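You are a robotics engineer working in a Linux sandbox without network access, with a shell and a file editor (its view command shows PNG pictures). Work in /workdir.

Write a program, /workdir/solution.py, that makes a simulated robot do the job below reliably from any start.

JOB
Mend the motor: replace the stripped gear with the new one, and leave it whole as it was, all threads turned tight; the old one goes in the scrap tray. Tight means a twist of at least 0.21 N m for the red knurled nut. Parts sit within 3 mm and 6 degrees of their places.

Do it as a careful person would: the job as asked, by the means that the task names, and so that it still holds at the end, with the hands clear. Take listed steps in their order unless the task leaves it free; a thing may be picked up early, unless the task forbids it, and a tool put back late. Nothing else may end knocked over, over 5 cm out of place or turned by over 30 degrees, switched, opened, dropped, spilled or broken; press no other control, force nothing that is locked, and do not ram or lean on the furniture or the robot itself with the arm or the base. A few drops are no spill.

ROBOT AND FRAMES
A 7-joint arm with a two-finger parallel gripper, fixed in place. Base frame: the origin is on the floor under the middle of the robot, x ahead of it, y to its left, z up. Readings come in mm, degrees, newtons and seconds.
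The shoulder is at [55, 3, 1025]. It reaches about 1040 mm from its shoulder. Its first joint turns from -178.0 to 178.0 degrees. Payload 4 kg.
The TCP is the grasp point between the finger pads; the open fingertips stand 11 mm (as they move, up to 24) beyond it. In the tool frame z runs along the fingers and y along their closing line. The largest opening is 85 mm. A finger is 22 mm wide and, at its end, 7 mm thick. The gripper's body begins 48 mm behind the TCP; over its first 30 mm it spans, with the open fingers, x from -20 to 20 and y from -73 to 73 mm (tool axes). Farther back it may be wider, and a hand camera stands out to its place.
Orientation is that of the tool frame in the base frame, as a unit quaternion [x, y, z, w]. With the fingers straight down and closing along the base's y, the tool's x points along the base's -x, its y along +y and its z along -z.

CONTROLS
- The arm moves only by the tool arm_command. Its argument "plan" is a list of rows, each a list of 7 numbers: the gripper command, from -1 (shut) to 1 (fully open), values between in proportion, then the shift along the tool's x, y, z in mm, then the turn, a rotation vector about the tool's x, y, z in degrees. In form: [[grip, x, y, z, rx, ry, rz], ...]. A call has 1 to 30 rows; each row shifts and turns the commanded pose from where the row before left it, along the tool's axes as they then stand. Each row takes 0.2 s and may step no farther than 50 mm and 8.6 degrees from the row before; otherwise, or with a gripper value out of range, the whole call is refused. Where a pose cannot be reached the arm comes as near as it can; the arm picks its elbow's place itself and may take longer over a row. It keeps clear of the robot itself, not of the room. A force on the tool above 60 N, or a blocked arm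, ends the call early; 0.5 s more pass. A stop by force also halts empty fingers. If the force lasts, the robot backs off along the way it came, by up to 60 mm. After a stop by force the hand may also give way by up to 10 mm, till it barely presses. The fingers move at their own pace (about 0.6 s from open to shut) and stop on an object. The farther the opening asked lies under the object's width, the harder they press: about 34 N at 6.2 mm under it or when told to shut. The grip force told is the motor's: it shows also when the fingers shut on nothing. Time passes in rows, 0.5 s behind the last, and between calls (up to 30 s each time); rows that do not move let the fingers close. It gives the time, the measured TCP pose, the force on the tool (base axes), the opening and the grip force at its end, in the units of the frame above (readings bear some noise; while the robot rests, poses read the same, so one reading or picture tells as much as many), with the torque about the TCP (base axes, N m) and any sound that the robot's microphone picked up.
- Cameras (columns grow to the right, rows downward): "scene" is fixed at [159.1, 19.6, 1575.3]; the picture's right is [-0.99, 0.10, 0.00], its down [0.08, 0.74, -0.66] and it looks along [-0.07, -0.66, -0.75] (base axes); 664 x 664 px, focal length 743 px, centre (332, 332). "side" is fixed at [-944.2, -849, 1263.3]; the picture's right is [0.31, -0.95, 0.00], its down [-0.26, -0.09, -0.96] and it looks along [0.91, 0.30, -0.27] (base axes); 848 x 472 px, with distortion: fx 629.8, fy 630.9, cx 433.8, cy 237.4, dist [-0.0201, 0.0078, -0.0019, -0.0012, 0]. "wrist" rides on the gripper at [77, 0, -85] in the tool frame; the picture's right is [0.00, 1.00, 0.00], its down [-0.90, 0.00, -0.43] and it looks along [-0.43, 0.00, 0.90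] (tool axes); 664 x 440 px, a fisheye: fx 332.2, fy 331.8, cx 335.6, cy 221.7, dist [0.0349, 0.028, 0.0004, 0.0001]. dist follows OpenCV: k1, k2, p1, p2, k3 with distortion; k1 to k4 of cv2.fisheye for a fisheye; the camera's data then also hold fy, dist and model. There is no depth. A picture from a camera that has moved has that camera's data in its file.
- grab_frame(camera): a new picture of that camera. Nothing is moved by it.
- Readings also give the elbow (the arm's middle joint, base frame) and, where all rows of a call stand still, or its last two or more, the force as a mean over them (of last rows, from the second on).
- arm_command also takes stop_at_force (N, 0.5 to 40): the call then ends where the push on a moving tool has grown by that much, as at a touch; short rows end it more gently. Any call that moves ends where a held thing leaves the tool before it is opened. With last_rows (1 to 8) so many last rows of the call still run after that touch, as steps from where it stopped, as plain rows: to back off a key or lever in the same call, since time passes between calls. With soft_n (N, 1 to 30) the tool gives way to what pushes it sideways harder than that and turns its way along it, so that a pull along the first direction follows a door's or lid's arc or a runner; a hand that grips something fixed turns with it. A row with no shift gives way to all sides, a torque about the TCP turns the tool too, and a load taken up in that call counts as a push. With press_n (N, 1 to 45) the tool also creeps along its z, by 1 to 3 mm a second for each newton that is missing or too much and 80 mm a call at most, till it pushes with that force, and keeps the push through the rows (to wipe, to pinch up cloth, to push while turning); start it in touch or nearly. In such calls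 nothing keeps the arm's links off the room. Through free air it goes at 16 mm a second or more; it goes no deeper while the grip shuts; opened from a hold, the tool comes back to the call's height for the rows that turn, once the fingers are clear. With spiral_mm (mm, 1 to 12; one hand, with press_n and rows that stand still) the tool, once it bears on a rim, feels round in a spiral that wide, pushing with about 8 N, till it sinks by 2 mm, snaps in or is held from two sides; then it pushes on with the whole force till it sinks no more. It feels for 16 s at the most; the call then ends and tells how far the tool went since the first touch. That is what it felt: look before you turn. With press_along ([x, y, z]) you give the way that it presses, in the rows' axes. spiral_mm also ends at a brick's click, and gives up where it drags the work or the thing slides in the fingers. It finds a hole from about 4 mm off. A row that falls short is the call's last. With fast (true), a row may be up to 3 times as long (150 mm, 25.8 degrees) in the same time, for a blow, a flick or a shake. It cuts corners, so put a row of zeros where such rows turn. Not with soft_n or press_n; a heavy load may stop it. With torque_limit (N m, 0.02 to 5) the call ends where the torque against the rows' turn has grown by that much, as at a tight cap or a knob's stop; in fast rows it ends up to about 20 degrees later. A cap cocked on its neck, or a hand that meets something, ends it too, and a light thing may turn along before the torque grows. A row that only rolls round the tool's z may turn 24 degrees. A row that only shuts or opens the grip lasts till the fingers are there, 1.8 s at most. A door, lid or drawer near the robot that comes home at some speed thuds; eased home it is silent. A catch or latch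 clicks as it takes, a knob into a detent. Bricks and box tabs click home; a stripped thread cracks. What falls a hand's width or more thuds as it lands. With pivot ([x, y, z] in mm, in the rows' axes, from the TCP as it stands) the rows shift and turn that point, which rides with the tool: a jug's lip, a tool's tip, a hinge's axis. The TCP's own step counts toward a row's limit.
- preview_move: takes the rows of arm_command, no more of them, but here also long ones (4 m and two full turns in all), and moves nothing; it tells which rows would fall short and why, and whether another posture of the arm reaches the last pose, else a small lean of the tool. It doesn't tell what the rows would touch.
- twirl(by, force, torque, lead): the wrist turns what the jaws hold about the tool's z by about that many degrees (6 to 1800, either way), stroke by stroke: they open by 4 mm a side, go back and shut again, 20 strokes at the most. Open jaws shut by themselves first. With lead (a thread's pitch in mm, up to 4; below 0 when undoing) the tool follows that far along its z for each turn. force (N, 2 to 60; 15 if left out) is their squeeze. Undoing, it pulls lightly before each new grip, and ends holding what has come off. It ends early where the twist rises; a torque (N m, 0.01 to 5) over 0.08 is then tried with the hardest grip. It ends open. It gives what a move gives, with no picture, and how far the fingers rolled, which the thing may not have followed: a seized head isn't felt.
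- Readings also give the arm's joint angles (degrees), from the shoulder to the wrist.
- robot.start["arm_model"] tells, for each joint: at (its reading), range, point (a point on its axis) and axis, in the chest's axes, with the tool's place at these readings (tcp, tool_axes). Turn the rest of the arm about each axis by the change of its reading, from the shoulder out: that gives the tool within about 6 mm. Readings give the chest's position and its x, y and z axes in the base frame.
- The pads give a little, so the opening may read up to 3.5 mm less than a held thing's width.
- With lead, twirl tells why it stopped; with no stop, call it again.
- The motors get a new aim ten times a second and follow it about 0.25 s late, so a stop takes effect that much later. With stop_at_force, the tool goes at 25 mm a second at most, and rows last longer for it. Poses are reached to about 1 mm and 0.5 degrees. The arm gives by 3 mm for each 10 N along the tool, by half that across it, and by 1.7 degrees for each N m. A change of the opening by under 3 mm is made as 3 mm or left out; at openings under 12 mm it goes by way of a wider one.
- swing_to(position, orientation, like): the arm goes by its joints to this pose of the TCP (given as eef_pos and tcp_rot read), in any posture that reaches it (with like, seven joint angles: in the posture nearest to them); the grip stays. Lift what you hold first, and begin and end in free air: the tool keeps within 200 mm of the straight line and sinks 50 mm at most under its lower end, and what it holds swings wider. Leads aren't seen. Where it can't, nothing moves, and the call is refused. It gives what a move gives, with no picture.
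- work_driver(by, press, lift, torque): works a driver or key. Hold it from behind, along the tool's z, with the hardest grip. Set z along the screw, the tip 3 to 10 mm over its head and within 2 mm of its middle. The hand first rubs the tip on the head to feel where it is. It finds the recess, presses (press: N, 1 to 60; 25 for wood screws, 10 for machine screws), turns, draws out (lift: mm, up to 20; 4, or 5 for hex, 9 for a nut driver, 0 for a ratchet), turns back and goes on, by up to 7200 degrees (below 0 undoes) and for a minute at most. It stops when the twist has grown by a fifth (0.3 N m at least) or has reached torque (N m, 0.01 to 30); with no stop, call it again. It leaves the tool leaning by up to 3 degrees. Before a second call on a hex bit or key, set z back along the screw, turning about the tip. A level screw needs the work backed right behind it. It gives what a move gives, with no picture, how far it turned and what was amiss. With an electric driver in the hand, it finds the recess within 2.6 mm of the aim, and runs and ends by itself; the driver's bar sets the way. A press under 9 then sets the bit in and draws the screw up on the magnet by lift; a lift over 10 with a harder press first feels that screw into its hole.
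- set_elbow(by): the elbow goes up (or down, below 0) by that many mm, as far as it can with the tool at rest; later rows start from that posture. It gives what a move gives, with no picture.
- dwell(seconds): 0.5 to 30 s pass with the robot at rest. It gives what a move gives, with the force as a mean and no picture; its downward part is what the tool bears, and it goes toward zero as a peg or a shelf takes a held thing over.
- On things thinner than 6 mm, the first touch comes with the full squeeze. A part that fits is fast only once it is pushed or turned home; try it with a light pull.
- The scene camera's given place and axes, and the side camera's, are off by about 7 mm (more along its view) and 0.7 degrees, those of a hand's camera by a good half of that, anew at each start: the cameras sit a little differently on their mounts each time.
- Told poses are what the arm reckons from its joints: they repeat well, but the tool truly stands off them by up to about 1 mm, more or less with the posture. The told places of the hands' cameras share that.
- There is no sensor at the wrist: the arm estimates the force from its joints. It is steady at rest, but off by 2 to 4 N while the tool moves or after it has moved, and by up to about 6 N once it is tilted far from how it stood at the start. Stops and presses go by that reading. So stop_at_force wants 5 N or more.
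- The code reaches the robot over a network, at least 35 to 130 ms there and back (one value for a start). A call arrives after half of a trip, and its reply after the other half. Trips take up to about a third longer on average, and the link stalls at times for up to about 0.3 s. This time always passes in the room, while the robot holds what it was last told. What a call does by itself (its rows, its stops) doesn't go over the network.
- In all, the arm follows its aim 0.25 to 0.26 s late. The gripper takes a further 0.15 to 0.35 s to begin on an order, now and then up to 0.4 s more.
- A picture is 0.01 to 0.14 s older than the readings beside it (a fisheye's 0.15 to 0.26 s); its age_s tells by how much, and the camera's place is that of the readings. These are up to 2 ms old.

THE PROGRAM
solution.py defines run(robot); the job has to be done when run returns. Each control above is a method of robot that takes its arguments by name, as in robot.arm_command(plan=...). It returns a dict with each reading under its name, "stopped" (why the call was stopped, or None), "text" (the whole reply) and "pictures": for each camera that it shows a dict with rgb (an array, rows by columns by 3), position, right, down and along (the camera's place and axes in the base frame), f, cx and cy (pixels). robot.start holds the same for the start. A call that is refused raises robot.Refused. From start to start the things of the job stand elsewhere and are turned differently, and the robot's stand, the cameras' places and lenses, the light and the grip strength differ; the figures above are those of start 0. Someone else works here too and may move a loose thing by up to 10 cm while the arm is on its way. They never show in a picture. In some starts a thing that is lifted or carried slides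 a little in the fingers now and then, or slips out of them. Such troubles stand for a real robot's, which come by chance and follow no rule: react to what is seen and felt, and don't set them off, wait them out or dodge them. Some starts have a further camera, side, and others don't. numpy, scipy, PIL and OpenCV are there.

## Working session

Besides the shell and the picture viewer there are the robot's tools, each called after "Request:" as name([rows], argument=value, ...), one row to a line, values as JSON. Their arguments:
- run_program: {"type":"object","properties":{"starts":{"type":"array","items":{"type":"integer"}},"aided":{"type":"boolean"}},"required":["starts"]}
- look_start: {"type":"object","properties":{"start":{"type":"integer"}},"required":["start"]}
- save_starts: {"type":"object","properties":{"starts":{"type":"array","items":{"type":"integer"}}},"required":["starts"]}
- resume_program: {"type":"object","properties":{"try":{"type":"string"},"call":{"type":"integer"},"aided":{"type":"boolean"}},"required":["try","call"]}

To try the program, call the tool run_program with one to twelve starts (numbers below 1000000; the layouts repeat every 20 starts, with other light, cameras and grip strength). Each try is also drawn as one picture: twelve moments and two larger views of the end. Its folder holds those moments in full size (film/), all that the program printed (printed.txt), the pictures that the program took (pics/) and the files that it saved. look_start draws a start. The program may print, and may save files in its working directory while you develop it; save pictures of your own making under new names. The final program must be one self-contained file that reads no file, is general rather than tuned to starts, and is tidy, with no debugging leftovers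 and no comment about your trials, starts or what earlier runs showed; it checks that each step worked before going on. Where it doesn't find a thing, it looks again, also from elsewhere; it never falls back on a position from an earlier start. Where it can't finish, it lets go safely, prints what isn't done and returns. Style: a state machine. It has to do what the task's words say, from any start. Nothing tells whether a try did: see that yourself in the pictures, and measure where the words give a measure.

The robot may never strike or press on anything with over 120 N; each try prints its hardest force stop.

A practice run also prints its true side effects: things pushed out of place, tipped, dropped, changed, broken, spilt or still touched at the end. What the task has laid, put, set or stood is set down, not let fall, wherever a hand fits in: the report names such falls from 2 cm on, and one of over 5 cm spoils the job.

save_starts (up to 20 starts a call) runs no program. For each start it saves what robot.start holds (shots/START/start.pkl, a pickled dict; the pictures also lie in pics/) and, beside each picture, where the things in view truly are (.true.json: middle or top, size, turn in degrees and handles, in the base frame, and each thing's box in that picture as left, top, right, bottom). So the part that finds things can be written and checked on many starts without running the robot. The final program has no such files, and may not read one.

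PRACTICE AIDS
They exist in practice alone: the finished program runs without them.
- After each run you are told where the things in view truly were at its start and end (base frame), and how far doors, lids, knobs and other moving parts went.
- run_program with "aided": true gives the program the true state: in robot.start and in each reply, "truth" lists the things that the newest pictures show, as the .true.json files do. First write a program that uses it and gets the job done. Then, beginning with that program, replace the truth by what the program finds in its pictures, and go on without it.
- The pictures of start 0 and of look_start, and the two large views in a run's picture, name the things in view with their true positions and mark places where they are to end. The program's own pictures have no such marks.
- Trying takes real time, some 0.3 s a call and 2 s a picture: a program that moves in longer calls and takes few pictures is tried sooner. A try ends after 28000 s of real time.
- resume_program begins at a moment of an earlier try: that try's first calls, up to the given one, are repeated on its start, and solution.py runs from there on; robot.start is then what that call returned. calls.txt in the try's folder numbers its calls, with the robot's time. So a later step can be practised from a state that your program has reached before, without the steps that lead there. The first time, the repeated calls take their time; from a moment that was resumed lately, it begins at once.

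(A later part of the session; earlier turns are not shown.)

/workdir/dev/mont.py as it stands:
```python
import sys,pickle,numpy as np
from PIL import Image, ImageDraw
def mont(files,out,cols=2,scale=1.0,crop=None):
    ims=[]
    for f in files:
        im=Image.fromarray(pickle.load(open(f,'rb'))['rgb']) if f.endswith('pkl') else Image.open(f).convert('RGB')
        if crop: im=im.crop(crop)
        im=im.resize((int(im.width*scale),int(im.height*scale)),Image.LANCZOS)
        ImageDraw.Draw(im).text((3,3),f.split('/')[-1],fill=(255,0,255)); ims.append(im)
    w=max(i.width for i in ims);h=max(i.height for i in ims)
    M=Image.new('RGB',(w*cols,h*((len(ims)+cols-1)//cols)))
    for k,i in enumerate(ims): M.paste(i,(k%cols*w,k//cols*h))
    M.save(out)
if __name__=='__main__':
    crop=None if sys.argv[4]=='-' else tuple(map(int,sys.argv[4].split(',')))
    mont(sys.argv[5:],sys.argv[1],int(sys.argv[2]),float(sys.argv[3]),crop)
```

Request:
run_program(starts=[13,6], aided=true)

```text
start 13: the program ran to its end; ended at 174 s after 104 calls; force stops 0; side effects: none; picture: runs/005_start13/film.png
truly, at the start (base frame, mm): new gear middle [129.0, -604.0, 748.0], turned 125.0 degrees; gear middle [241.0, -533.0, 812.0], turned -135.0 degrees; gear middle [279.0, -495.0, 812.0], turned -135.0 degrees; black retaining plate middle [244.0, -497.0, 828.0], turned -135.0 degrees; brass axle sleeve middle [250.0, -503.0, 844.0], turned -135.0 degrees; red knurled nut middle [250.0, -503.0, 859.0], turned -135.0 degrees; stripped gear middle [228.0, -481.0, 812.0], turned -135.0 degrees; scrap tray top [135.0, -438.0, 746.0], turned -122.0 degrees; scrap tray middle [135.0, -438.0, 756.0], turned -122.0 degrees; green driver board middle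 [26.0, -702.0, 761.0], turned -45.0 degrees
truly, at the end (base frame, mm): new gear middle [129.0, -604.0, 748.0], turned 125.0 degrees; gear middle [241.0, -533.0, 812.0], turned -135.0 degrees; gear middle [279.0, -495.0, 812.0], turned -135.0 degrees; black retaining plate middle [75.0, -482.0, 763.0], turned -97.0 degrees; brass axle sleeve middle [161.0, -416.0, 754.0], turned -140.0 degrees; red knurled nut middle [207.0, -362.0, 749.0], turned 179.0 degrees; stripped gear middle [130.0, -441.0, 752.0], turned -137.0 degrees; scrap tray top [138.0, -440.0, 746.0], turned -126.0 degrees; green driver board middle [26.0, -702.0, 761.0], turned -45.0 degrees; scrap tray middle [138.0, -440.0, 756.0], turned -126.0 degrees; black interface board middle [-36.0, -764.0, 761.0], turned -45.0 degrees; board rest middle [-34.0, -766.0, 749.0], turned -135.0 degrees; leaflet middle [444.0, -689.0, 875.0], turned -127.0 degrees; brown perfboard middle [-98.0, -827.0, 763.0], turned -45.0 degrees
 -0.2, 0.26] w 50.0 0.1 j3,7 72.5 -107.8  
jaws 0 t 157.1 p [228.7, -480.9, 828.5] e [ 0.6  0.2 -1. ] [ 0.1 -0.1  0.1] F [1.4, -0.3, -0.1] T [0.26, 0.15, 0.18] w 39.4 32.7 j3,7 72.3 -107.7  
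SNAP c23 [('stripped gear', [227.0, -481.0, 813.0], -135.0, 1)]
go t 159.3 p [228.2, -481.7, 863.9] e [ 0.1 -0.6 -1.1] [ 0.1 -0.1  0.1] F [0.8, -0.5, -2.0] T [0.17, 0.17, 0.02] w 40.5 32.4 j3,7 74.3 -109.8  
SNAP c24 [('stripped gear', [227.0, -482.0, 845.0], -137.0, 7)]
go t 160.3 p [228.5, -481.8, 898.9] e [ 0.4 -0.7 -1.1] [ 0.1 -0.1  0.1] F [0.2, -0.1, -1.7] T [0.1, -0.12, 0.07] w 40.5 33.0 j3,7 76.1 -111.8  
go t 161.4 p [135.0, -437.8, 898.7] e [ 0.   0.2 -1.3] [ 0.  -0.3  0.1] F [1.8, -1.0, -0.6] T [0.27, 0.23, 0.14] w 40.5 32.6 j3,7 79.0 -97.2  
go t 162.6 p [132.9, -441.8, 783.2] e [-2.1 -3.8  7.2] [-0.2 -0.5 -0. ] F [-1.6, -2.5, 16.0] T [0.23, -0.17, -0.04] w 40.5 32.9 j3,7 68.3 -88.2  
go t 163.7 p [132.4, -442.1, 783.8] e [-2.6 -4.1 17.8] [-0.3 -0.5 -0.3] F [-0.2, 0.5, 3.4] T [0.12, -0.12, -0.01] w 40.5 32.5 j3,7 68.3 -88.5 stopped in row 3: the force on the tool changed by as much as was asked; the commanded pose now lies on the row's line, as far along as the tool got {'stopped in row 3': "the force on the tool changed by as much as was asked; the commanded pose now lies on the row's line, as far along as the tool got"}
jaws 48 t 165.3 p [132.4, -441.6, 784.2] e [0.  0.5 0.4] [-0.1  0.2  0.1] F [0.7, 0.8, -0.1] T [0.16, -0.08, 0.01] w 47.9 0.1 j3,7 68.4 -88.4  
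go t 166.5 p [135.8, -438.2, 913.5] e [ 0.8 -0.2 -1.5] [-0.1  0.   0.1] F [-0.1, -1.1, -0.7] T [0.28, -0.1, 0.17] w 48.3 0.1 j3,7 80.1 -98.4  
SNAP c25 [('stripped gear', [130.0, -441.0, 752.0], -137.0, 0)]
go t 167.7 p [229.2, -480.9, 898.7] e [ 1.1  0.2 -1.3] [0.1 0.3 0.1] F [0.1, 0.8, -0.7] T [0.03, 0.12, 0.1] w 48.3 0.1 j3,7 75.7 -112.4  
SNAP c26 []
go t 169.3 p [201.2, -453.4, 849.4] e [ 0.7  0.1 -0.6] [-0.1  0.1  0.2] F [-0.5, -2.2, 0.1] T [0.61, -0.04, 0.08] w 48.3 0.1 j3,7 57.0 -60.5  
SNAP c27 []
SNAP c27s []
go t 171.0 p [201.0, -453.6, 913.9] e [ 0.5 -0.1 -1.1] [-0.1 -0.1 -0. ] F [0.5, -0.8, -2.5] T [0.12, 0.11, 0.18] w 48.3 0.0 j3,7 74.0 -111.1  
go t 172.3 p [130.1, -604.2, 912.7] e [ 1.1 -0.2 -2.3] [ 0.4 -0.2 -0. ] F [1.7, 1.4, -0.3] T [-0.13, 0.44, 0.14] w 48.3 0.1 j3,7 65.1 -113.9  
go t 173.5 p [131.1, -604.3, 809.5] e [ 2.1 -0.3 -0.5] [-0.2  0.2 -0. ] F [-0.3, -0.4, -1.0] T [0.09, -0.01, 0.09] w 56.4 0.1 j3,7 62.7 -109.4  
SNAP c28 [('new gear', [129.0, -604.0, 748.0], 125.0, 0)]

start 6: the program ran to its end; ended at 158 s after 96 calls; force stops 0; side effects: none; picture: runs/005_start6/film.png
truly, at the start (base frame, mm): new gear middle [84.0, -670.0, 748.0], turned -49.0 degrees; gear middle [206.0, -639.0, 812.0], turned -135.0 degrees; gear middle [244.0, -601.0, 812.0], turned -135.0 degrees; black retaining plate middle [209.0, -603.0, 828.0], turned -135.0 degrees; brass axle sleeve middle [214.0, -609.0, 844.0], turned -135.0 degrees; red knurled nut middle [214.0, -609.0, 859.0], turned -135.0 degrees; stripped gear middle [192.0, -587.0, 812.0], turned -135.0 degrees; scrap tray top [342.0, -510.0, 746.0], turned -135.0 degrees
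truly, at the end (base frame, mm): new gear middle [84.0, -670.0, 748.0], turned -49.0 degrees; gear middle [206.0, -639.0, 812.0], turned -135.0 degrees; gear middle [244.0, -601.0, 812.0], turned -135.0 degrees; black retaining plate middle [209.0, -603.0, 828.0], turned -134.0 degrees; brass axle sleeve middle [214.0, -609.0, 844.0], turned -134.0 degrees; red knurled nut middle [214.0, -609.0, 867.0], turned 36.0 degrees; stripped gear middle [192.0, -587.0, 812.0], turned -137.0 degrees; scrap tray top [342.0, -510.0, 746.0], turned -135.0 degrees; green driver board middle [-9.0, -808.0, 761.0], turned -45.0 degrees; black interface board middle [-71.0, -870.0, 761.0], turned -45.0 degrees; board rest middle [-69.0, -873.0, 749.0], turned -135.0 degrees; scrap tray middle [342.0, -510.0, 756.0], turned -135.0 degrees; leaflet middle [410.0, -766.0, 875.0], turned -128.0 degrees; brown perfboard middle [-134.0, -933.0, 763.0], turned -45.0 degrees
3, -0.17, -0.21] w 39.6 39.6 j3,7 58.5 -121.5 stopped in row 1: the arm was blocked; the commanded pose is now the measured one {'stops so far': 3, 'stopped in row 1': 'the arm was blocked; the commanded pose is now the measured one'}
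go t 143.6 p [339.5, -510.3, 901.0] e [-2.5 -0.3  1. ] [ 0.1 -0.  -0.1] F [0.4, -1.1, 0.3] T [0.11, 0.0, 0.07] w 0.0 30.5 j3,7 61.0 -137.1 stopped in row 4: the held thing left the tool; the commanded pose is now the measured one {'stops so far': 3, 'stopped in row 4': 'the held thing left the tool; the commanded pose is now the measured one'}
go t 144.8 p [341.9, -510.9, 775.8] e [-0.1 -0.9 -0.2] [ 0.1 -0.  -0. ] F [-0.6, -0.6, 2.0] T [-0.03, -0.14, -0.12] w 0.0 30.4 j3,7 55.8 -133.9  {'stops so far': 3}
go t 146.8 p [342.1, -510.2, 770.6] e [ 0.1 -0.2  4.6] [ 0.1 -0.  -0. ] F [0.8, -0.2, 2.1] T [-0.1, 0.08, 0.02] w 0.0 30.4 j3,7 55.5 -133.8 stopped in row 6: the force on the tool changed by as much as was asked; the commanded pose now lies on the row's line, as far along as the tool got {'stops so far': 3, 'stopped in row 6': "the force on the tool changed by as much as was asked; the commanded pose now lies on the row's line, as far along as the tool got"}
jaws 48 t 148.2 p [341.5, -510.2, 770.1] e [-0.6  0.  -0.5] [0. 0. 0.] F [0.2, -0.6, 1.4] T [-0.02, 0.0, 0.1] w 47.6 0.1 j3,7 55.5 -133.6  {'stops so far': 3}
go t 149.7 p [341.8, -509.4, 915.4] e [-0.2  0.6  0.4] [-0.1 -0.1  0. ] F [0.5, 0.5, 0.1] T [-0.16, -0.05, -0.12] w 47.6 0.1 j3,7 59.3 -138.7  {'stops so far': 3}
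SNAP c25 [('stripped gear', [192.0, -587.0, 812.0], -137.0, 0)]
go t 151.3 p [192.1, -586.4, 899.4] e [ 0.   0.7 -0.6] [ 0.2 -0.2  0.1] F [-0.3, -1.0, 0.5] T [0.02, -0.15, -0.07] w 47.6 0.2 j3,7 58.2 -124.2  {'stops so far': 3}
SNAP c26 []
go t 153.1 p [164.4, -558.8, 850.8] e [-0.1  0.7  0.8] [-0.1 -0.   0.3] F [0.7, -1.4, 1.1] T [0.31, 0.16, -0.19] w 47.6 0.0 j3,7 34.5 -73.8  {'stops so far': 3}
SNAP c27 []
SNAP c27s []
go t 154.8 p [163.5, -559.5, 915.3] e [-1.   0.   0.3] [-0.3 -0.1 -0.3] F [0.4, -0.5, -0.1] T [0.07, 0.07, -0.04] w 47.6 0.0 j3,7 56.1 -118.2  {'stops so far': 3}
go t 156.2 p [83.3, -669.9, 915.6] e [-0.7  0.1  0.6] [-0.  -0.   0.2] F [0.0, -0.6, 1.3] T [-0.06, -0.05, -0.12] w 47.6 0.1 j3,7 51.6 -121.5  {'stops so far': 3}
go t 157.8 p [84.0, -670.0, 810.4] e [-0.  -0.   0.4] [-0.1  0.   0.1] F [1.1, -0.9, 1.8] T [0.04, 0.12, -0.1] w 56.4 0.0 j3,7 51.2 -117.1  {'stops so far': 3}
SNAP c28 [('new gear', [84.0, -670.0, 748.0], -49.0, 0)]
```

```bash
cd /workdir; ls runs; cat runs/*_start6/printed.txt | cut -c1-230
```

```text
002_start12
003_start12
004_start12
005_start13
005_start6
go t 2.0 p [172.2, -567.3, 999.1] e [ 0.6 -0.7 -0.9] [ 0.3  0.1 -0.2] F [1.9, -0.4, 0.9] T [-0.03, 0.32, -0.02] w 85.2 0.1 j3,7 29.0 -134.8  
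SNAP c00 []
go t 3.7 p [214.7, -608.5, 900.3] e [0.7 0.5 0.3] [-0.  -0.1 -0.2] F [-0.5, -1.5, 1.3] T [0.15, -0.07, 0.0] w 44.0 0.0 j3,7 26.2 -137.9  
SNAP c01 []
roll t 5.6 p [213.5, -609.5, 899.5] e [-0.5 -0.5 -0.5] [-0.   0.1  0.2] F [1.0, -0.9, 0.5] T [0.09, 0.18, -0.15] w 44.0 0.0 j3,7 -41.5 -76.6  
SNAP c02 []
roll t 7.8 p [214.2, -608.7, 899.6] e [ 0.2  0.3 -0.4] [-0.1  0.   0.1] F [-0.2, 0.5, 1.3] T [-0.08, -0.1, -0.03] w 44.0 0.0 j3,7 -62.7 5.7  
SNAP c03 []
roll t 10.1 p [214.0, -608.8, 899.5] e [ 0.   0.2 -0.5] [ 0.  -0.1  0.3] F [0.6, -0.2, 0.8] T [-0.12, 0.02, -0.09] w 44.0 0.2 j3,7 -75.8 92.2  
SNAP c04 []
roll t 14.0 p [215.1, -608.8, 899.3] e [ 1.1  0.2 -0.7] [0.  0.  0.1] F [0.6, 0.0, 1.7] T [-0.06, 0.01, -0.1] w 44.0 0.1 j3,7 56.3 -85.9  
go t 14.8 p [214.0, -608.9, 876.7] e [ 0.   0.1 -0.3] [-0.  -0.1 -0. ] F [0.0, -1.1, 0.5] T [0.05, -0.01, -0.02] w 44.0 0.1 j3,7 55.5 -85.0  
stroke t 19.6 p [213.6, -609.0, 878.2] e [-0.4  0.   0. ] [ 0.1 -0.1  0.1] F [-2.5, 0.4, 1.3] T [0.01, -0.15, -0.11] w 30.8 39.7 j3,7 -55.9 106.0  
back t 24.3 p [214.0, -608.8, 877.9] e [ 0.   0.2 -0.3] [-0.2 -0.3 -0.2] F [0.8, -2.1, 1.0] T [0.25, 0.06, -0.04] w 41.6 0.1 j3,7 56.9 -84.4  
stroke t 29.0 p [213.6, -609.0, 879.1] e [-0.4  0.  -0.2] [-0.2  0.2 -0.1] F [-2.5, 0.2, -0.1] T [0.1, -0.07, -0.05] w 30.8 39.7 j3,7 -55.4 105.8  
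back t 33.7 p [214.7, -609.5, 878.6] e [ 0.7 -0.5 -0.7] [-0.1  0.  -0.3] F [-0.1, -1.4, 1.0] T [0.24, 0.01, -0.05] w 42.4 0.0 j3,7 56.7 -85.0  
stroke t 38.8 p [213.6, -609.2, 880.1] e [-0.4 -0.2 -0.4] [-0.   0.3  0.3] F [-3.1, 1.0, -0.2] T [0.01, -0.12, -0.08] w 30.4 39.7 j3,7 -55.2 106.5  
back t 43.5 p [214.6, -608.7, 880.4] e [ 0.6  0.3 -0.1] [-0.1 -0.2 -0. ] F [0.6, -0.4, 0.3] T [-0.03, 0.05, 0.05] w 42.4 0.0 j3,7 57.2 -84.5  
stroke t 48.2 p [213.4, -609.2, 880.8] e [-0.6 -0.2 -0.8] [-0.1 -0.1  0.3] F [-1.6, 2.6, 0.6] T [-0.18, 0.03, -0.12] w 30.4 39.6 j3,7 -55.6 106.3  
back t 53.0 p [214.4, -609.4, 880.9] e [ 0.4 -0.4 -0.7] [0.  0.  0.1] F [-0.2, -1.2, 0.5] T [0.13, -0.12, -0.07] w 42.4 0.1 j3,7 57.0 -84.7  
stroke t 57.7 p [213.5, -609.2, 882.3] e [-0.5 -0.2 -0.5] [-0.2 -0.1  0.5] F [-1.2, 2.8, 0.3] T [-0.08, 0.07, -0.05] w 30.4 39.3 j3,7 -55.6 106.6  
back t 62.5 p [214.8, -608.7, 881.3] e [ 0.8  0.3 -1.5] [-0.1 -0.1 -0.2] F [1.5, 0.2, 0.5] T [-0.01, 0.17, 0.0] w 42.4 0.1 j3,7 57.0 -84.9  
stroke t 67.5 p [213.2, -609.6, 883.1] e [-0.8 -0.6 -0.9] [-0.2  0.2  0.3] F [-1.0, 0.9, 0.8] T [-0.02, 0.2, -0.14] w 30.8 39.4 j3,7 -55.4 106.4  
back t 72.2 p [214.2, -609.1, 882.7] e [ 0.2 -0.1 -1.3] [-0.1 -0.2 -0. ] F [0.6, -1.6, 0.7] T [0.17, 0.1, 0.0] w 42.4 0.1 j3,7 57.3 -84.5  
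stroke t 76.9 p [213.5, -609.3, 883.8] e [-0.5 -0.3 -1.3] [-0.1 -0.1  0.4] F [-1.0, 3.1, 0.8] T [-0.05, 0.08, -0.08] w 30.8 39.7 j3,7 -55.3 106.6  
back t 82.5 p [214.6, -609.0, 883.3] e [ 0.6  0.  -1.8] [-0.1 -0.2 -0.2] F [1.3, -1.2, 0.3] T [0.0, 0.09, -0.01] w 42.4 0.0 j3,7 57.4 -84.8  
stroke t 87.3 p [213.3, -609.4, 885.8] e [-0.7 -0.4 -0.5] [-0.1 -0.1  0.3] F [-1.4, 2.5, 2.1] T [0.11, -0.02, -0.22] w 30.8 40.1 j3,7 -60.4 104.8  
pull t 88.3 p [213.3, -609.5, 885.8] e [-0.7 -0.5 -4.5] [0.  0.  0.3] F [-1.0, 1.4, -4.0] T [0.06, -0.09, -0.23] w 30.8 39.8 j3,7 -60.3 105.0  
SNAP c10 [('red knurled nut', [214.0, -609.0, 868.0], -23.0, 0)]
go t 89.2 p [213.3, -609.6, 885.9] e [ -0.7  -0.6 -16.4] [ 0.4 -0.   0.3] F [0.8, -5.6, -20.3] T [0.18, -0.04, -0.22] w 30.8 39.7 j3,7 -60.1 105.3  
roll t 93.9 p [214.6, -609.3, 884.8] e [  0.6  -0.3 -17.5] [0.4 0.1 0.2] F [0.6, -9.5, -21.9] T [0.1, -0.03, 0.02] w 30.4 40.0 j3,7 61.0 -123.6  
SNAP c11 [('red knurled nut', [214.0, -609.0, 867.0], 60.0, 0)]
go t 95.0 p [186.0, -512.0, 900.5] e [ 14.4 -44.4  -1.8] [-0.6 -0.2  0.1] F [0.8, -1.0, 0.8] T [0.1, 0.04, -0.08] w 0.0 31.8 j3,7 65.6 -112.9 stopped in row 3: the held thing left the tool; the commanded pose is now the measured o
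go t 96.4 p [171.1, -467.5, 773.8] e [-0.5  0.1  0.8] [ 0.1 -0.  -0.1] F [0.2, -0.7, 1.3] T [0.12, -0.06, -0.11] w 0.0 31.6 j3,7 57.7 -101.1  
go t 98.3 p [172.2, -467.3, 766.0] e [0.6 0.3 3. ] [ 0.1 -0.   0. ] F [1.2, -0.7, 2.4] T [-0.02, 0.13, 0.1] w 0.0 31.6 j3,7 57.1 -100.7 stopped in row 5: the force on the tool changed by as much as was asked; the commanded pose no
SNAP c12a [('red knurled nut', [214.0, -609.0, 867.0], 35.0, 0)]
jaws 46 t 99.7 p [172.1, -467.5, 765.9] e [-0.1 -0.2 -0.1] [ 0.   0.1 -0.1] F [1.2, 0.5, 1.0] T [-0.14, 0.1, 0.06] w 46.4 0.1 j3,7 57.1 -100.8  
go t 100.5 p [171.7, -466.9, 806.2] e [-0.5  0.4  0.2] [-0.1  0.  -0.1] F [0.2, -0.9, -0.1] T [0.13, -0.14, -0.18] w 46.4 0.1 j3,7 60.2 -103.5  
SNAP c12b [('red knurled nut', [214.0, -609.0, 867.0], 35.0, 0)]
go t 101.9 p [170.7, -467.8, 915.5] e [-0.9 -0.2  0.5] [-0.1  0.  -0.1] F [0.9, -0.6, 0.8] T [0.12, 0.01, -0.16] w 46.4 0.2 j3,7 67.4 -110.9  
go t 103.3 p [213.8, -609.3, 914.5] e [-0.2 -0.3 -0.5] [ 0.2  0.3 -0.1] F [0.6, -0.5, -0.4] T [-0.04, 0.18, 0.0] w 34.4 0.0 j3,7 60.2 -125.1  
SNAP c13 []
go t 104.7 p [214.0, -609.1, 861.8] e [ 0.  -0.1 -0.5] [-0.1  0.  -0. ] F [0.3, -0.5, 2.0] T [0.04, -0.03, -0.06] w 34.4 0.1 j3,7 59.7 -122.3  
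jaws 0 t 105.9 p [214.0, -608.8, 862.1] e [ 0.   0.2 -0.2] [-0.1  0.  -0. ] F [1.2, 1.2, 2.2] T [-0.02, 0.0, -0.01] w 30.4 39.8 j3,7 59.7 -122.3  
SNAP c14 [('brass axle sleeve', [214.0, -609.0, 844.0], -135.0, 0)]
go t 108.3 p [213.4, -608.2, 863.4] e [ -0.6   0.8 -41.6] [2.4 1.6 0.3] F [2.2, -2.5, -1.3] T [0.02, 0.02, -0.03] w 30.0 39.8 j3,7 59.0 -124.7 stopped in row 6: the arm was blocked; the commanded pose is now the measured one {'sto
SNAP c15 [('brass axle sleeve', [214.0, -609.0, 844.0], -135.0, 0)]
go t 109.8 p [138.6, -533.6, 863.4] e [ 16.5 -16.5   0. ] [ 0.2  0.3 -0. ] F [-1.2, -1.4, 0.8] T [0.12, -0.28, -0.04] w 0.0 29.0 j3,7 61.9 -108.2 stopped in row 3: the held thing left the tool; the commanded pose is now the measur
go t 111.0 p [122.1, -516.7, 774.3] e [0.  0.4 0.3] [0. 0. 0.] F [0.5, -0.2, 0.6] T [0.06, 0.1, 0.02] w 0.0 28.7 j3,7 56.5 -100.7  {'stops so far': 1}
go t 112.7 p [121.8, -516.6, 766.0] e [-0.3  0.5  2. ] [0. 0. 0.] F [1.0, 0.4, 5.6] T [0.13, 0.1, -0.12] w 0.0 28.9 j3,7 55.9 -100.2  {'stops so far': 1}
SNAP c16a [('brass axle sleeve', [214.0, -609.0, 844.0], -135.0, 0)]
jaws 36 t 114.6 p [121.7, -516.4, 766.0] e [-0.4  0.7  2. ] [0. 0. 0.] F [0.6, -0.6, 1.0] T [0.06, 0.19, -0.07] w 36.0 0.0 j3,7 55.9 -100.3  {'stops so far': 1}
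go t 115.3 p [122.2, -516.6, 804.2] e [0.1 0.5 0.2] [-0.1  0.   0. ] F [0.2, -0.5, 1.5] T [0.09, 0.01, -0.17] w 36.0 0.0 j3,7 58.2 -102.3  {'stops so far': 1}
SNAP c16b [('brass axle sleeve', [214.0, -609.0, 844.0], -135.0, 0)]
go t 116.7 p [121.7, -516.9, 915.0] e [-0.4  0.2  0. ] [-0.1  0.   0. ] F [0.9, -0.3, 0.6] T [-0.04, 0.03, -0.08] w 36.0 0.0 j3,7 63.7 -108.5  {'stops so far': 1}
go t 117.9 p [213.5, -608.9, 915.0] e [-0.5  0.1  0. ] [ 0.1  0.2 -0.1] F [-0.2, -0.7, 0.2] T [0.05, -0.02, 0.0] w 32.8 0.0 j3,7 59.4 -126.2  {'stops so far': 1}
SNAP c17 []
go t 119.4 p [213.9, -608.7, 856.6] e [-0.1  0.3 -0.4] [-0.  -0.1 -0. ] F [0.0, 0.7, 1.0] T [-0.2, -0.06, 0.05] w 32.8 0.1 j3,7 59.2 -123.0  {'stops so far': 1}
go t 120.3 p [213.4, -608.9, 851.1] e [-0.6  0.1  0. ] [-0.  -0.1 -0. ] F [-0.1, -1.5, 1.2] T [0.06, -0.07, -0.05] w 32.8 0.2 j3,7 59.0 -122.9  {'stops so far': 1}
jaws 0 t 121.5 p [213.7, -608.7, 851.0] e [-0.3  0.3 -0.1] [-0.  -0.1 -0. ] F [0.5, -0.8, 1.6] T [0.18, -0.13, -0.06] w 31.6 38.2 j3,7 59.0 -122.9  {'stops so far': 1}
SNAP c18 [('black retaining plate', [209.0, -603.0, 828.0], -135.0, 0)]
go t 124.3 p [209.8, -604.6, 858.2] e [ -4.2   4.4 -53.8] [ 3.5  2.5 -0. ] F [1.2, -3.8, -3.0] T [0.07, 0.07, -0.26] w 30.0 40.1 j3,7 58.4 -126.4 stopped in row 8: the arm was blocked; the commanded pose is now the measured one {'
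SNAP c19 [('black retaining plate', [209.0, -603.0, 828.0], -135.0, 0)]
go t 125.5 p [112.6, -580.2, 859.2] e [ 43.6 -10.1   1. ] [ 0.9  0.7 -0.2] F [2.1, -0.2, 1.1] T [0.02, 0.32, -0.19] w 0.0 31.9 j3,7 59.8 -110.1 stopped in row 3: the held thing left the tool; the commanded pose is now the measured
go t 126.6 p [68.3, -570.0, 778.2] e [-0.7  0.1 -0.8] [-0.  -0.1 -0. ] F [0.8, -0.4, 1.3] T [-0.08, 0.07, 0.01] w 0.0 31.7 j3,7 55.7 -101.8  {'stops so far': 2}
go t 128.2 p [68.6, -570.4, 768.6] e [-0.4 -0.3 -0.4] [0. 0. 0.] F [1.3, -0.7, 2.0] T [-0.02, 0.19, 0.07] w 0.0 32.3 j3,7 55.3 -101.6  {'stops so far': 2}
SNAP c20a [('black retaining plate', [209.0, -603.0, 828.0], -135.0, 0)]
jaws 36 t 129.6 p [68.6, -570.4, 768.7] e [-0.4 -0.3 -0.3] [0. 0. 0.] F [1.1, -0.8, 1.9] T [0.01, 0.17, 0.08] w 36.0 0.1 j3,7 55.3 -101.6  {'stops so far': 2}
go t 130.5 p [69.0, -570.4, 809.4] e [-0.  -0.3  0.4] [-0.1  0.1  0. ] F [1.0, -1.1, -0.1] T [0.08, 0.1, -0.05] w 36.0 0.1 j3,7 57.0 -103.1  {'stops so far': 2}
SNAP c20b [('black retaining plate', [209.0, -603.0, 828.0], -135.0, 0)]
go t 131.9 p [68.7, -569.8, 915.6] e [-0.3  0.3  0.6] [0. 0. 0.] F [0.2, -1.0, -0.1] T [0.18, -0.06, -0.09] w 36.0 0.0 j3,7 61.7 -107.1  {'stops so far': 2}
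go t 133.2 p [192.5, -586.6, 914.1] e [ 0.4  0.5 -0.9] [0.  0.1 0. ] F [-0.3, -0.4, 0.1] T [-0.03, 0.02, -0.02] w 50.0 0.1 j3,7 60.1 -122.1  {'stops so far': 2}
SNAP c21 []
go t 134.7 p [192.2, -587.0, 859.7] e [ 0.1  0.1 -0.3] [0. 0. 0.] F [0.8, -0.6, 0.7] T [0.04, 0.13, -0.01] w 50.0 0.0 j3,7 59.6 -119.6  {'stops so far': 2}
SNAP c22 []
go t 136.7 p [191.8, -586.5, 829.1] e [-0.3  0.6 -0.4] [0. 0. 0.] F [0.1, -0.5, 1.2] T [0.01, 0.0, 0.11] w 50.0 0.1 j3,7 58.3 -118.5  {'stops so far': 2}
jaws 0 t 138.4 p [191.8, -586.6, 829.3] e [-0.3  0.5 -0.2] [0. 0. 0.] F [0.0, -0.7, 1.3] T [0.02, -0.02, 0.11] w 39.6 39.5 j3,7 58.3 -118.5  {'stops so far': 2}
SNAP c23 [('stripped gear', [192.0, -587.0, 812.0], -135.0, 0)]
go t 140.7 p [192.0, -586.6, 840.6] e [ -0.1   0.5 -24.4] [0.8 0.7 0.1] F [4.2, -10.2, -27.8] T [-0.15, 0.04, -0.17] w 39.6 40.2 j3,7 58.8 -119.7  {'stops so far': 2}
SNAP c24 [('stripped gear', [192.0, -587.0, 824.0], -135.0, 7)]
go t 142.0 p [189.3, -583.6, 848.8] e [ -2.8   3.5 -51.2] [2.4 2.2 0.2] F [-0.3, -2.5, -6.5] T [-0.03, -0.17, -0.21] w 39.6 39.6 j3,7 58.5 -121.5 stopped in row 1: the arm was blocked; the commanded pose is now the measured one {'
go t 143.6 p [339.5, -510.3, 901.0] e [-2.5 -0.3  1. ] [ 0.1 -0.  -0.1] F [0.4, -1.1, 0.3] T [0.11, 0.0, 0.07] w 0.0 30.5 j3,7 61.0 -137.1 stopped in row 4: the held thing left the tool; the commanded pose is now the measured one 
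go t 144.8 p [341.9, -510.9, 775.8] e [-0.1 -0.9 -0.2] [ 0.1 -0.  -0. ] F [-0.6, -0.6, 2.0] T [-0.03, -0.14, -0.12] w 0.0 30.4 j3,7 55.8 -133.9  {'stops so far': 3}
go t 146.8 p [342.1, -510.2, 770.6] e [ 0.1 -0.2  4.6] [ 0.1 -0.  -0. ] F [0.8, -0.2, 2.1] T [-0.1, 0.08, 0.02] w 0.0 30.4 j3,7 55.5 -133.8 stopped in row 6: the force on the tool changed by as much as was asked; the commanded pos
jaws 48 t 148.2 p [341.5, -510.2, 770.1] e [-0.6  0.  -0.5] [0. 0. 0.] F [0.2, -0.6, 1.4] T [-0.02, 0.0, 0.1] w 47.6 0.1 j3,7 55.5 -133.6  {'stops so far': 3}
go t 149.7 p [341.8, -509.4, 915.4] e [-0.2  0.6  0.4] [-0.1 -0.1  0. ] F [0.5, 0.5, 0.1] T [-0.16, -0.05, -0.12] w 47.6 0.1 j3,7 59.3 -138.7  {'stops so far': 3}
SNAP c25 [('stripped gear', [192.0, -587.0, 812.0], -137.0, 0)]
go t 151.3 p [192.1, -586.4, 899.4] e [ 0.   0.7 -0.6] [ 0.2 -0.2  0.1] F [-0.3, -1.0, 0.5] T [0.02, -0.15, -0.07] w 47.6 0.2 j3,7 58.2 -124.2  {'stops so far': 3}
SNAP c26 []
go t 153.1 p [164.4, -558.8, 850.8] e [-0.1  0.7  0.8] [-0.1 -0.   0.3] F [0.7, -1.4, 1.1] T [0.31, 0.16, -0.19] w 47.6 0.0 j3,7 34.5 -73.8  {'stops so far': 3}
SNAP c27 []
SNAP c27s []
go t 154.8 p [163.5, -559.5, 915.3] e [-1.   0.   0.3] [-0.3 -0.1 -0.3] F [0.4, -0.5, -0.1] T [0.07, 0.07, -0.04] w 47.6 0.0 j3,7 56.1 -118.2  {'stops so far': 3}
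go t 156.2 p [83.3, -669.9, 915.6] e [-0.7  0.1  0.6] [-0.  -0.   0.2] F [0.0, -0.6, 1.3] T [-0.06, -0.05, -0.12] w 47.6 0.1 j3,7 51.6 -121.5  {'stops so far': 3}
go t 157.8 p [84.0, -670.0, 810.4] e [-0.  -0.   0.4] [-0.1  0.   0.1] F [1.1, -0.9, 1.8] T [0.04, 0.12, -0.1] w 56.4 0.0 j3,7 51.2 -117.1  {'stops so far': 3}
SNAP c28 [('new gear', [84.0, -670.0, 748.0], -49.0, 0)]
```

```bash
cd /workdir; stat -c '%y %n' runs/005_*/c00.pkl runs/005_*/c28.pkl runs/005_*/film.png runs/005_*/solution.py| cut -c12-19,36-; grep -A200 -m1 '^pull' runs/005_start13/printed.txt | sed 's/stopped in row.*/STOP/; s/T \[[^]]*\]//; s/j3,7.*  $//' | grep -v '^back\|^unpull' | head -58 | cut -c1-140
cd runs/005_start13; python3 ../../dev/mont.py /tmp/m.png 4 1.6 190,90,490,390 c10.pkl c11.pkl c13.pkl c14.pkl c15.pkl c17.pkl c18.pkl c19.pkl c22.pkl c23.pkl c24.pkl c26.pkl
```

```text
13:43:54 runs/005_start13/c00.pkl
13:43:55 runs/005_start6/c00.pkl
13:48:41 runs/005_start13/c28.pkl
13:48:12 runs/005_start6/c28.pkl
00:00:00 runs/005_start13/film.png
00:00:00 runs/005_start6/film.png
13:43:50 runs/005_start13/solution.py
13:43:51 runs/005_start6/solution.py
pull t 86.3 p [249.2, -501.8, 885.2] e [-0.8  1.2 -5.1] [-0.   0.   0.3] F [-2.1, 3.4, -8.9]  w 30.3 32.4 
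stroke t 96.6 p [249.1, -501.6, 886.0] e [-0.9  1.4 -1.5] [-0.1 -0.1  0.4] F [-1.7, 4.4, -2.6]  w 30.3 32.4 
pull t 97.5 p [249.1, -501.6, 886.0] e [-0.9  1.4 -5.5] [-0.1 -0.1  0.3] F [-1.9, 2.8, -9.1]  w 30.3 32.4 
stroke t 107.9 p [248.4, -504.8, 888.9] e [-1.6 -1.8  0.3] [-0.2 -0.2  0. ] F [0.6, -0.1, -0.3]  w 30.3 32.6 
pull t 108.9 p [250.3, -502.6, 890.6] e [ 0.3  0.4 -2. ] [ 0.1 -0.1 -0.1] F [-0.3, 0.6, -0.5]  w 30.3 32.6 
SNAP c10 [('red knurled nut', [251.0, -504.0, 875.0], 98.0, 0)]
go t 109.7 p [250.2, -502.8, 903.3] e [ 0.2  0.2 -1.3] [ 0.2 -0.1 -0.3] F [0.0, -1.2, -1.3]  w 30.3 32.6 
roll t 114.2 p [250.6, -503.1, 903.1] e [ 0.6 -0.1 -1.5] [-0.2  0.2  0.4] F [0.9, -0.4, -0.4]  w 30.3 33.0 
SNAP c11 [('red knurled nut', [250.0, -504.0, 886.0], 180.0, 0)]
go t 115.7 p [207.5, -361.0, 902.7] e [-0.1  0.6 -1.9] [ 0.   0.1 -0.3] F [0.4, -1.5, -1.5]  w 30.3 32.4 
go t 116.9 p [207.6, -361.7, 771.6] e [ 0.  -0.1 -1.4] [-0.1  0.  -0. ] F [0.5, -0.1, 0.1]  w 30.3 32.3 
go t 118.5 p [207.3, -361.8, 766.1] e [-0.3 -0.2  3.1] [-0.1  0.  -0. ] F [-0.4, -0.1, 1.6]  w 30.3 33.0 j3,7 71.5 -92.6 STOP
SNAP c12a [('red knurled nut', [207.0, -362.0, 750.0], 179.0, 0)]
jaws 46 t 119.7 p [207.4, -361.8, 766.1] e [0.1 0.  0. ] [0. 0. 0.] F [-0.2, -0.2, 1.2]  w 46.2 0.1 
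go t 120.4 p [208.2, -361.4, 806.3] e [0.9 0.4 0.2] [0. 0. 0.] F [0.1, -0.1, -0.2]  w 46.2 0.0 
SNAP c12b [('red knurled nut', [207.0, -362.0, 749.0], 179.0, 0)]
go t 121.6 p [207.4, -361.3, 914.9] e [-0.2  0.3 -0.1] [0. 0. 0.] F [0.8, -0.3, -0.2]  w 46.2 0.1 
go t 123.0 p [250.0, -502.4, 914.0] e [ 0.   0.6 -1. ] [ 0.3  0.1 -0.1] F [0.2, 0.9, -1.5]  w 33.7 0.1 
SNAP c13 []
go t 124.4 p [250.0, -502.7, 861.4] e [ 0.   0.3 -0.9] [-0.  -0.  -0.1] F [-0.1, 0.6, -0.1]  w 33.7 0.0 
jaws 0 t 125.5 p [249.5, -502.6, 861.5] e [-0.5  0.4 -0.8] [ 0.1 -0.  -0.1] F [1.0, 1.3, -0.8]  w 20.7 32.7 
SNAP c14 [('brass axle sleeve', [249.0, -503.0, 844.0], -135.0, 0)]
go t 127.4 p [249.5, -502.7, 904.7] e [-0.5  0.3 -0.3] [-0.  -0.  -0.1] F [0.5, -0.4, -3.1]  w 20.7 32.9 
SNAP c15 [('brass axle sleeve', [249.0, -504.0, 887.0], -135.0, 0)]
go t 128.7 p [157.9, -410.9, 904.5] e [-0.2  0.2 -0.5] [-0.1  0.  -0.1] F [0.2, 0.3, 0.0]  w 20.7 32.9 
go t 129.9 p [158.4, -412.8, 787.4] e [ 0.3 -1.7 13.4] [ 0.4 -1.  -0. ] F [-0.5, 2.0, 32.0]  w 20.7 32.8 
go t 131.1 p [157.9, -411.8, 788.3] e [-0.2 -0.7 24.3] [ 0.5 -0.7 -0. ] F [0.8, -0.2, 3.6]  w 20.7 32.7 j3,7 70.8 -90.4 STOP
SNAP c16a [('brass axle sleeve', [157.0, -412.0, 770.0], -135.0, 1)]
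jaws 36 t 133.1 p [157.9, -411.8, 788.3] e [0. 0. 0.] [0.  0.1 0. ] F [1.4, -0.3, -0.9]  w 36.0 0.1 
go t 134.0 p [158.3, -410.3, 826.8] e [ 0.4  1.5 -1.5] [-0.3  0.5 -0.1] F [0.2, -0.6, -2.1]  w 36.0 0.2 
SNAP c16b [('brass axle sleeve', [160.0, -408.0, 754.0], -136.0, 0)]
go t 135.0 p [159.7, -409.6, 914.1] e [ 1.6  1.5 -0.9] [-0.4  0.4 -0. ] F [1.3, 0.4, -1.1]  w 36.0 0.0 
go t 136.1 p [251.9, -501.7, 913.0] e [ 1.9  1.3 -2. ] [-0.1  0.8  0. ] F [1.2, 0.1, -0.9]  w 36.0 0.2 
SNAP c17 []
go t 137.5 p [251.0, -501.5, 854.9] e [ 1.   1.5 -2.1] [-0.3  0.5  0. ] F [0.2, -0.4, -0.7]  w 36.0 0.1 
go t 138.5 p [251.3, -501.6, 849.0] e [ 1.3  1.4 -2.1] [-0.3  0.5  0. ] F [1.0, -1.1, 0.4]  w 36.0 0.0 
jaws 0 t 139.6 p [250.8, -501.9, 849.5] e [ 0.8  1.1 -1.6] [-0.3  0.5  0. ] F [0.3, -0.8, -0.6]  w 26.9 32.9 
SNAP c18 [('black retaining plate', [244.0, -497.0, 828.0], -135.0, 0)]
go t 141.8 p [251.4, -501.2, 910.2] e [ 1.4  1.8 -1.8] [-0.3  0.5  0. ] F [-0.8, 0.1, -3.4]  w 26.9 32.5 
SNAP c19 [('black retaining plate', [245.0, -496.0, 889.0], -135.0, 0)]
go t 143.3 p [106.5, -462.3, 911.6] e [ 1.5  1.8 -0.4] [-0.3  0.5  0.1] F [0.9, 0.2, -0.5]  w 26.9 32.8 
go t 144.4 p [105.0, -465.6, 795.7] e [-0.  -1.5 16.7] [-1.2  0.1  0.1] F [3.1, 4.8, 33.9]  w 26.9 33.2 
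go t 145.5 p [104.8, -466.0, 796.2] e [-0.2 -1.9 27.2] [-1.2  0.  -0. ] F [0.2, 0.8, 3.5]  w 26.9 32.8 j3,7 69.1 -88.1 STOP
SNAP c20a [('black retaining plate', [98.0, -461.0, 778.0], -135.0, 1)]
jaws 36 t 147.6 p [104.8, -466.0, 796.2] e [0. 0. 0.] [0. 0. 0.] F [0.0, -0.5, -1.0]  w 36.0 0.0 
go t 148.3 p [104.9, -466.0, 835.1] e [ 0.1  0.  -1.1] [-0.1 -0.1  0. ] F [0.6, 0.9, -2.0]  w 36.0 0.1 
SNAP c20b [('black retaining plate', [98.0, -461.0, 778.0], -135.0, 0)]
go t 149.3 p [105.3, -464.8, 914.4] e [ 0.3 -0.7 -0.6] [-0.2 -0.1  0.1] F [0.8, -0.4, -2.7]  w 36.0 0.1 
go t 151.3 p [227.2, -481.9, 913.5] e [-0.9 -0.8 -1.5] [-0.1  0.   0.1] F [-0.5, 1.0, -0.3]  w 50.0 0.1 
SNAP c21 []
go t 153.4 p [228.7, -481.9, 859.2] e [ 0.6 -0.8 -0.8] [-0.1  0.   0.1] F [-0.6, -0.1, 0.1]  w 50.0 0.0 
SNAP c22 []
go t 155.4 p [227.9, -481.3, 828.3] e [-0.2 -0.2 -1.2] [-0.1  0.   0.1] F [-0.7, 0.0, 0.6]  w 50.0 0.1 
jaws 0 t 157.1 p [228.7, -480.9, 828.5] e [ 0.6  0.2 -1. ] [ 0.1 -0.1  0.1] F [1.4, -0.3, -0.1]  w 39.4 32.7 
SNAP c23 [('stripped gear', [227.0, -481.0, 813.0], -135.0, 1)]
go t 159.3 p [228.2, -481.7, 863.9] e [ 0.1 -0.6 -1.1] [ 0.1 -0.1  0.1] F [0.8, -0.5, -2.0]  w 40.5 32.4 
SNAP c24 [('stripped gear', [227.0, -482.0, 845.0], -137.0, 7)]
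go t 160.3 p [228.5, -481.8, 898.9] e [ 0.4 -0.7 -1.1] [ 0.1 -0.1  0.1] F [0.2, -0.1, -1.7]  w 40.5 33.0 
```

View /tmp/m.png

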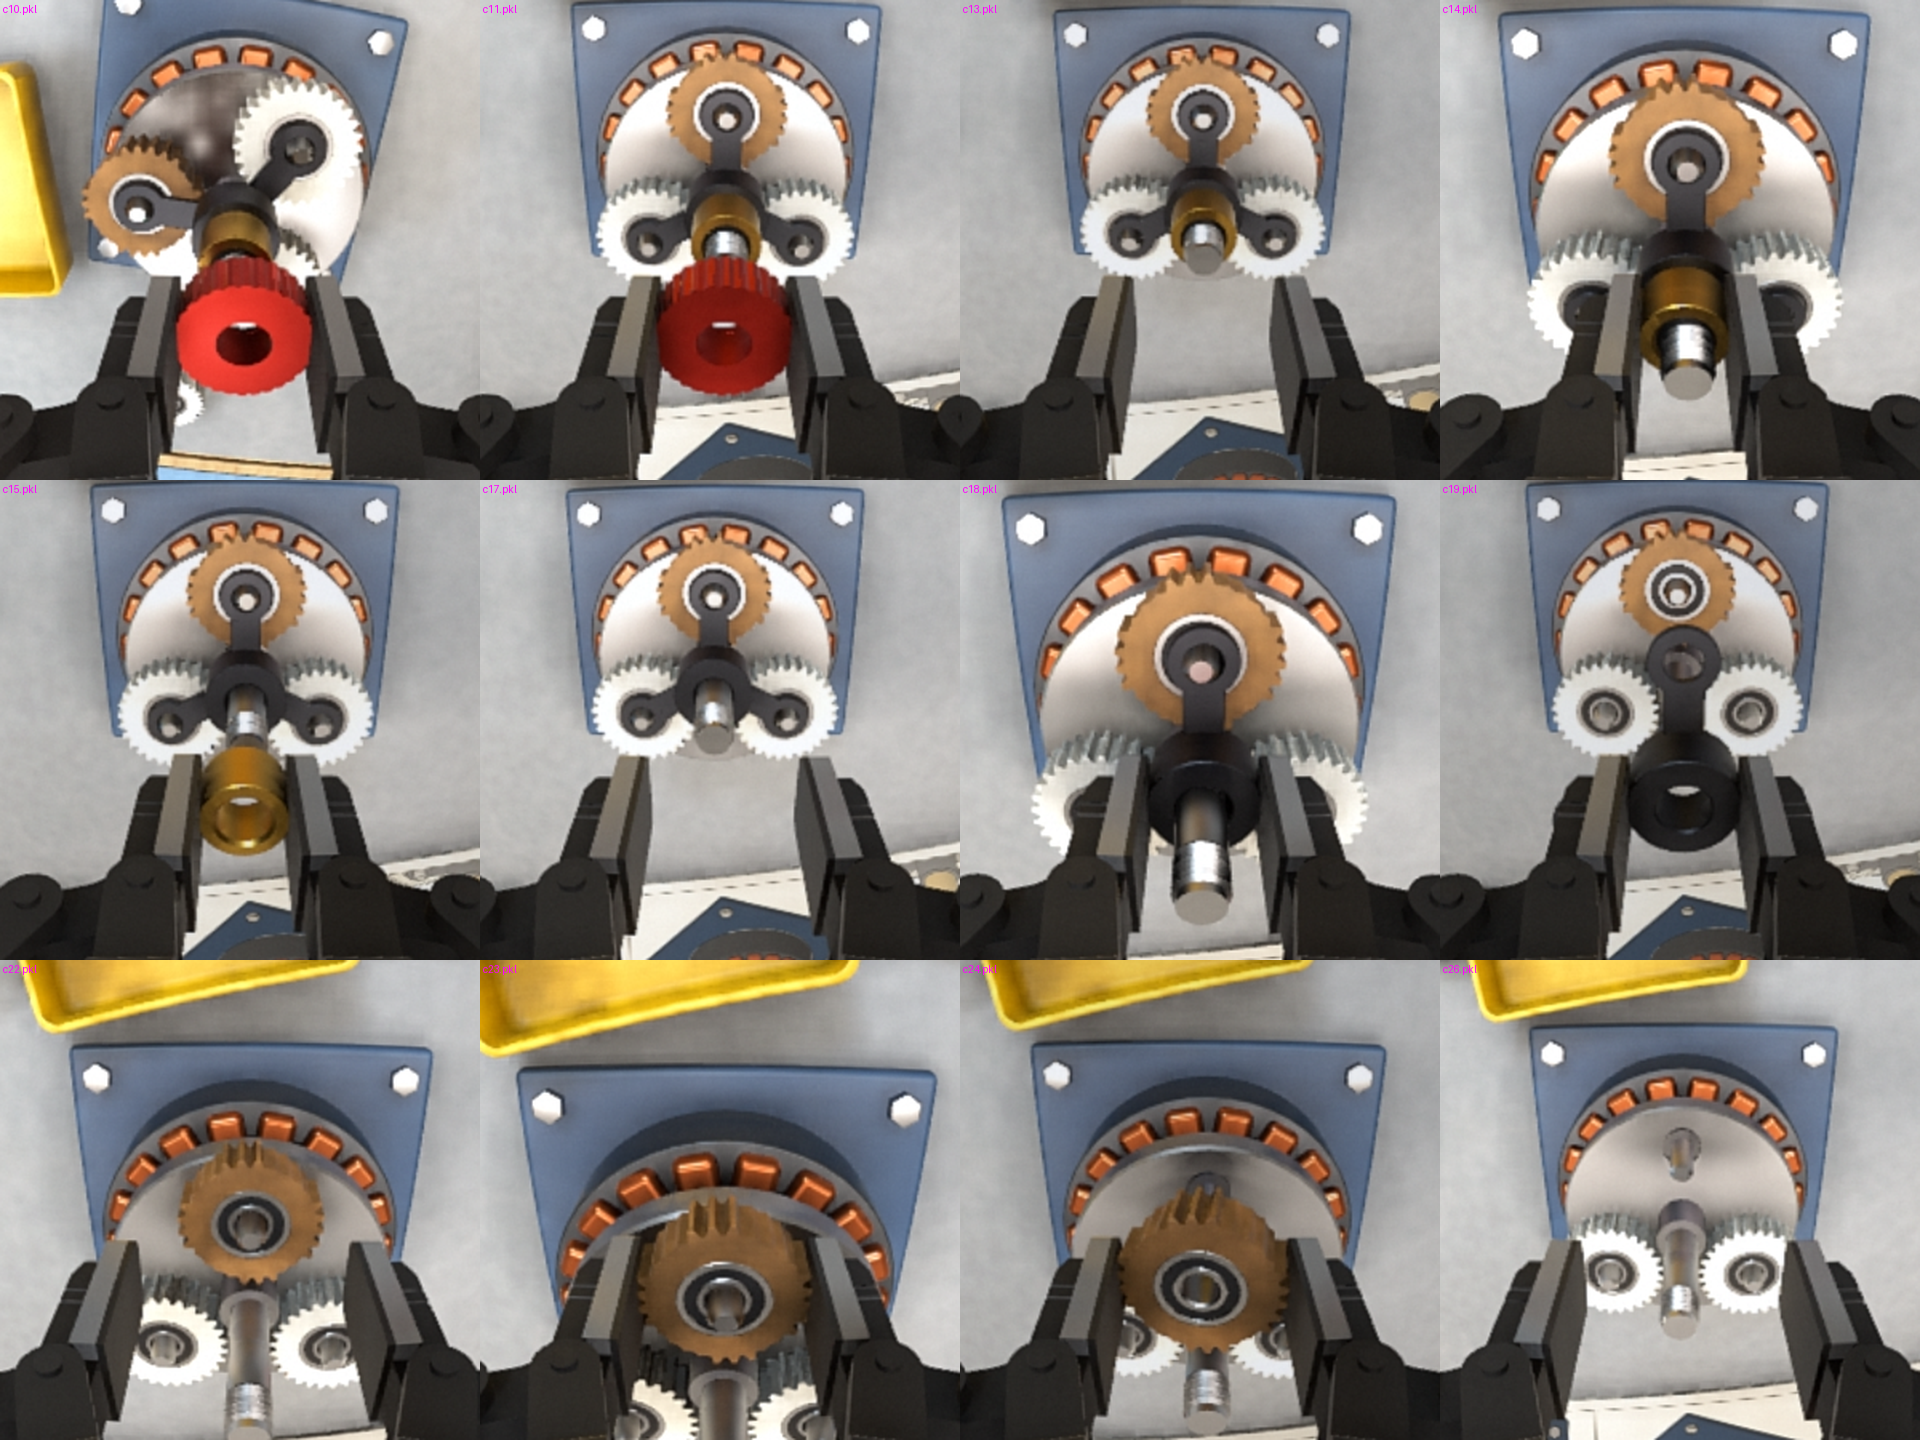

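```bash
cd /workdir; cat > dev/geo.py <<'E'
import pickle, math, numpy as np, cv2
from scipy.spatial.transform import Rotation as Rot
from scipy.optimize import least_squares
def load(f): return pickle.load(open(f,'rb'))
def camRT(p, delta=None):
    R=np.array([p['right'],p['down'],p['along']],float).T; t=np.array(p['position'],float)
    if delta is not None: t=t+R@delta[:3]; R=R@Rot.from_rotvec(delta[3:],degrees=True).as_matrix()
    return R,t
def proj(p,X,delta=None):
    R,t=camRT(p,delta); c=(np.asarray(X,float)-t)@R
    if p.get('model')=='fisheye':
        r=np.hypot(c[...,0],c[...,1])+1e-9; th=np.arctan2(r,c[...,2]); k=p['dist']; t2=th*th
        s=th*(1+t2*(k[0]+t2*(k[1]+t2*(k[2]+t2*k[3]))))/r
    else: s=1/c[...,2]
    return np.stack([p['cx']+p['f']*c[...,0]*s,p['cy']+p.get('fy',p['f'])*c[...,1]*s],-1)
def ortho(p,c,yaw,z,half,res,delta=None):
    g=np.arange(-half,half+1e-6,res); f=np.array([math.cos(math.radians(yaw)),math.sin(math.radians(yaw))]); v=np.array([-f[1],f[0]])
    U,V=np.meshgrid(-g,-g,indexing='ij')
    X=np.dstack([c[0]+U*f[0]+V*v[0],c[1]+U*f[1]+V*v[1],np.full(U.shape,z,float)])
    uv=proj(p,X,delta).astype(np.float32)
    return cv2.remap(p['rgb'],uv[...,0],uv[...,1],cv2.INTER_CUBIC)
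E
cat > /tmp/t.py <<'E'
import sys; sys.path.insert(0,'dev')
from geo import *
from PIL import Image
a=ortho(load('runs/005_start13/c00.pkl'),(249.6,-503),135,742,400,1); b=ortho(load('runs/005_start6/c00.pkl'),(214.2,-609),135,742,400,1)
im=np.hstack([a,b]).copy()
for k in range(0,1602,100): cv2.line(im,(k+(k>800),0),(k+(k>800),801),(255,0,255),1)
for k in range(0,801,100): cv2.line(im,(0,k),(1602,k),(255,0,255),1)
Image.fromarray(im).save('/tmp/m.png')
E
python3 /tmp/t.py
```

```text
(no output)
```

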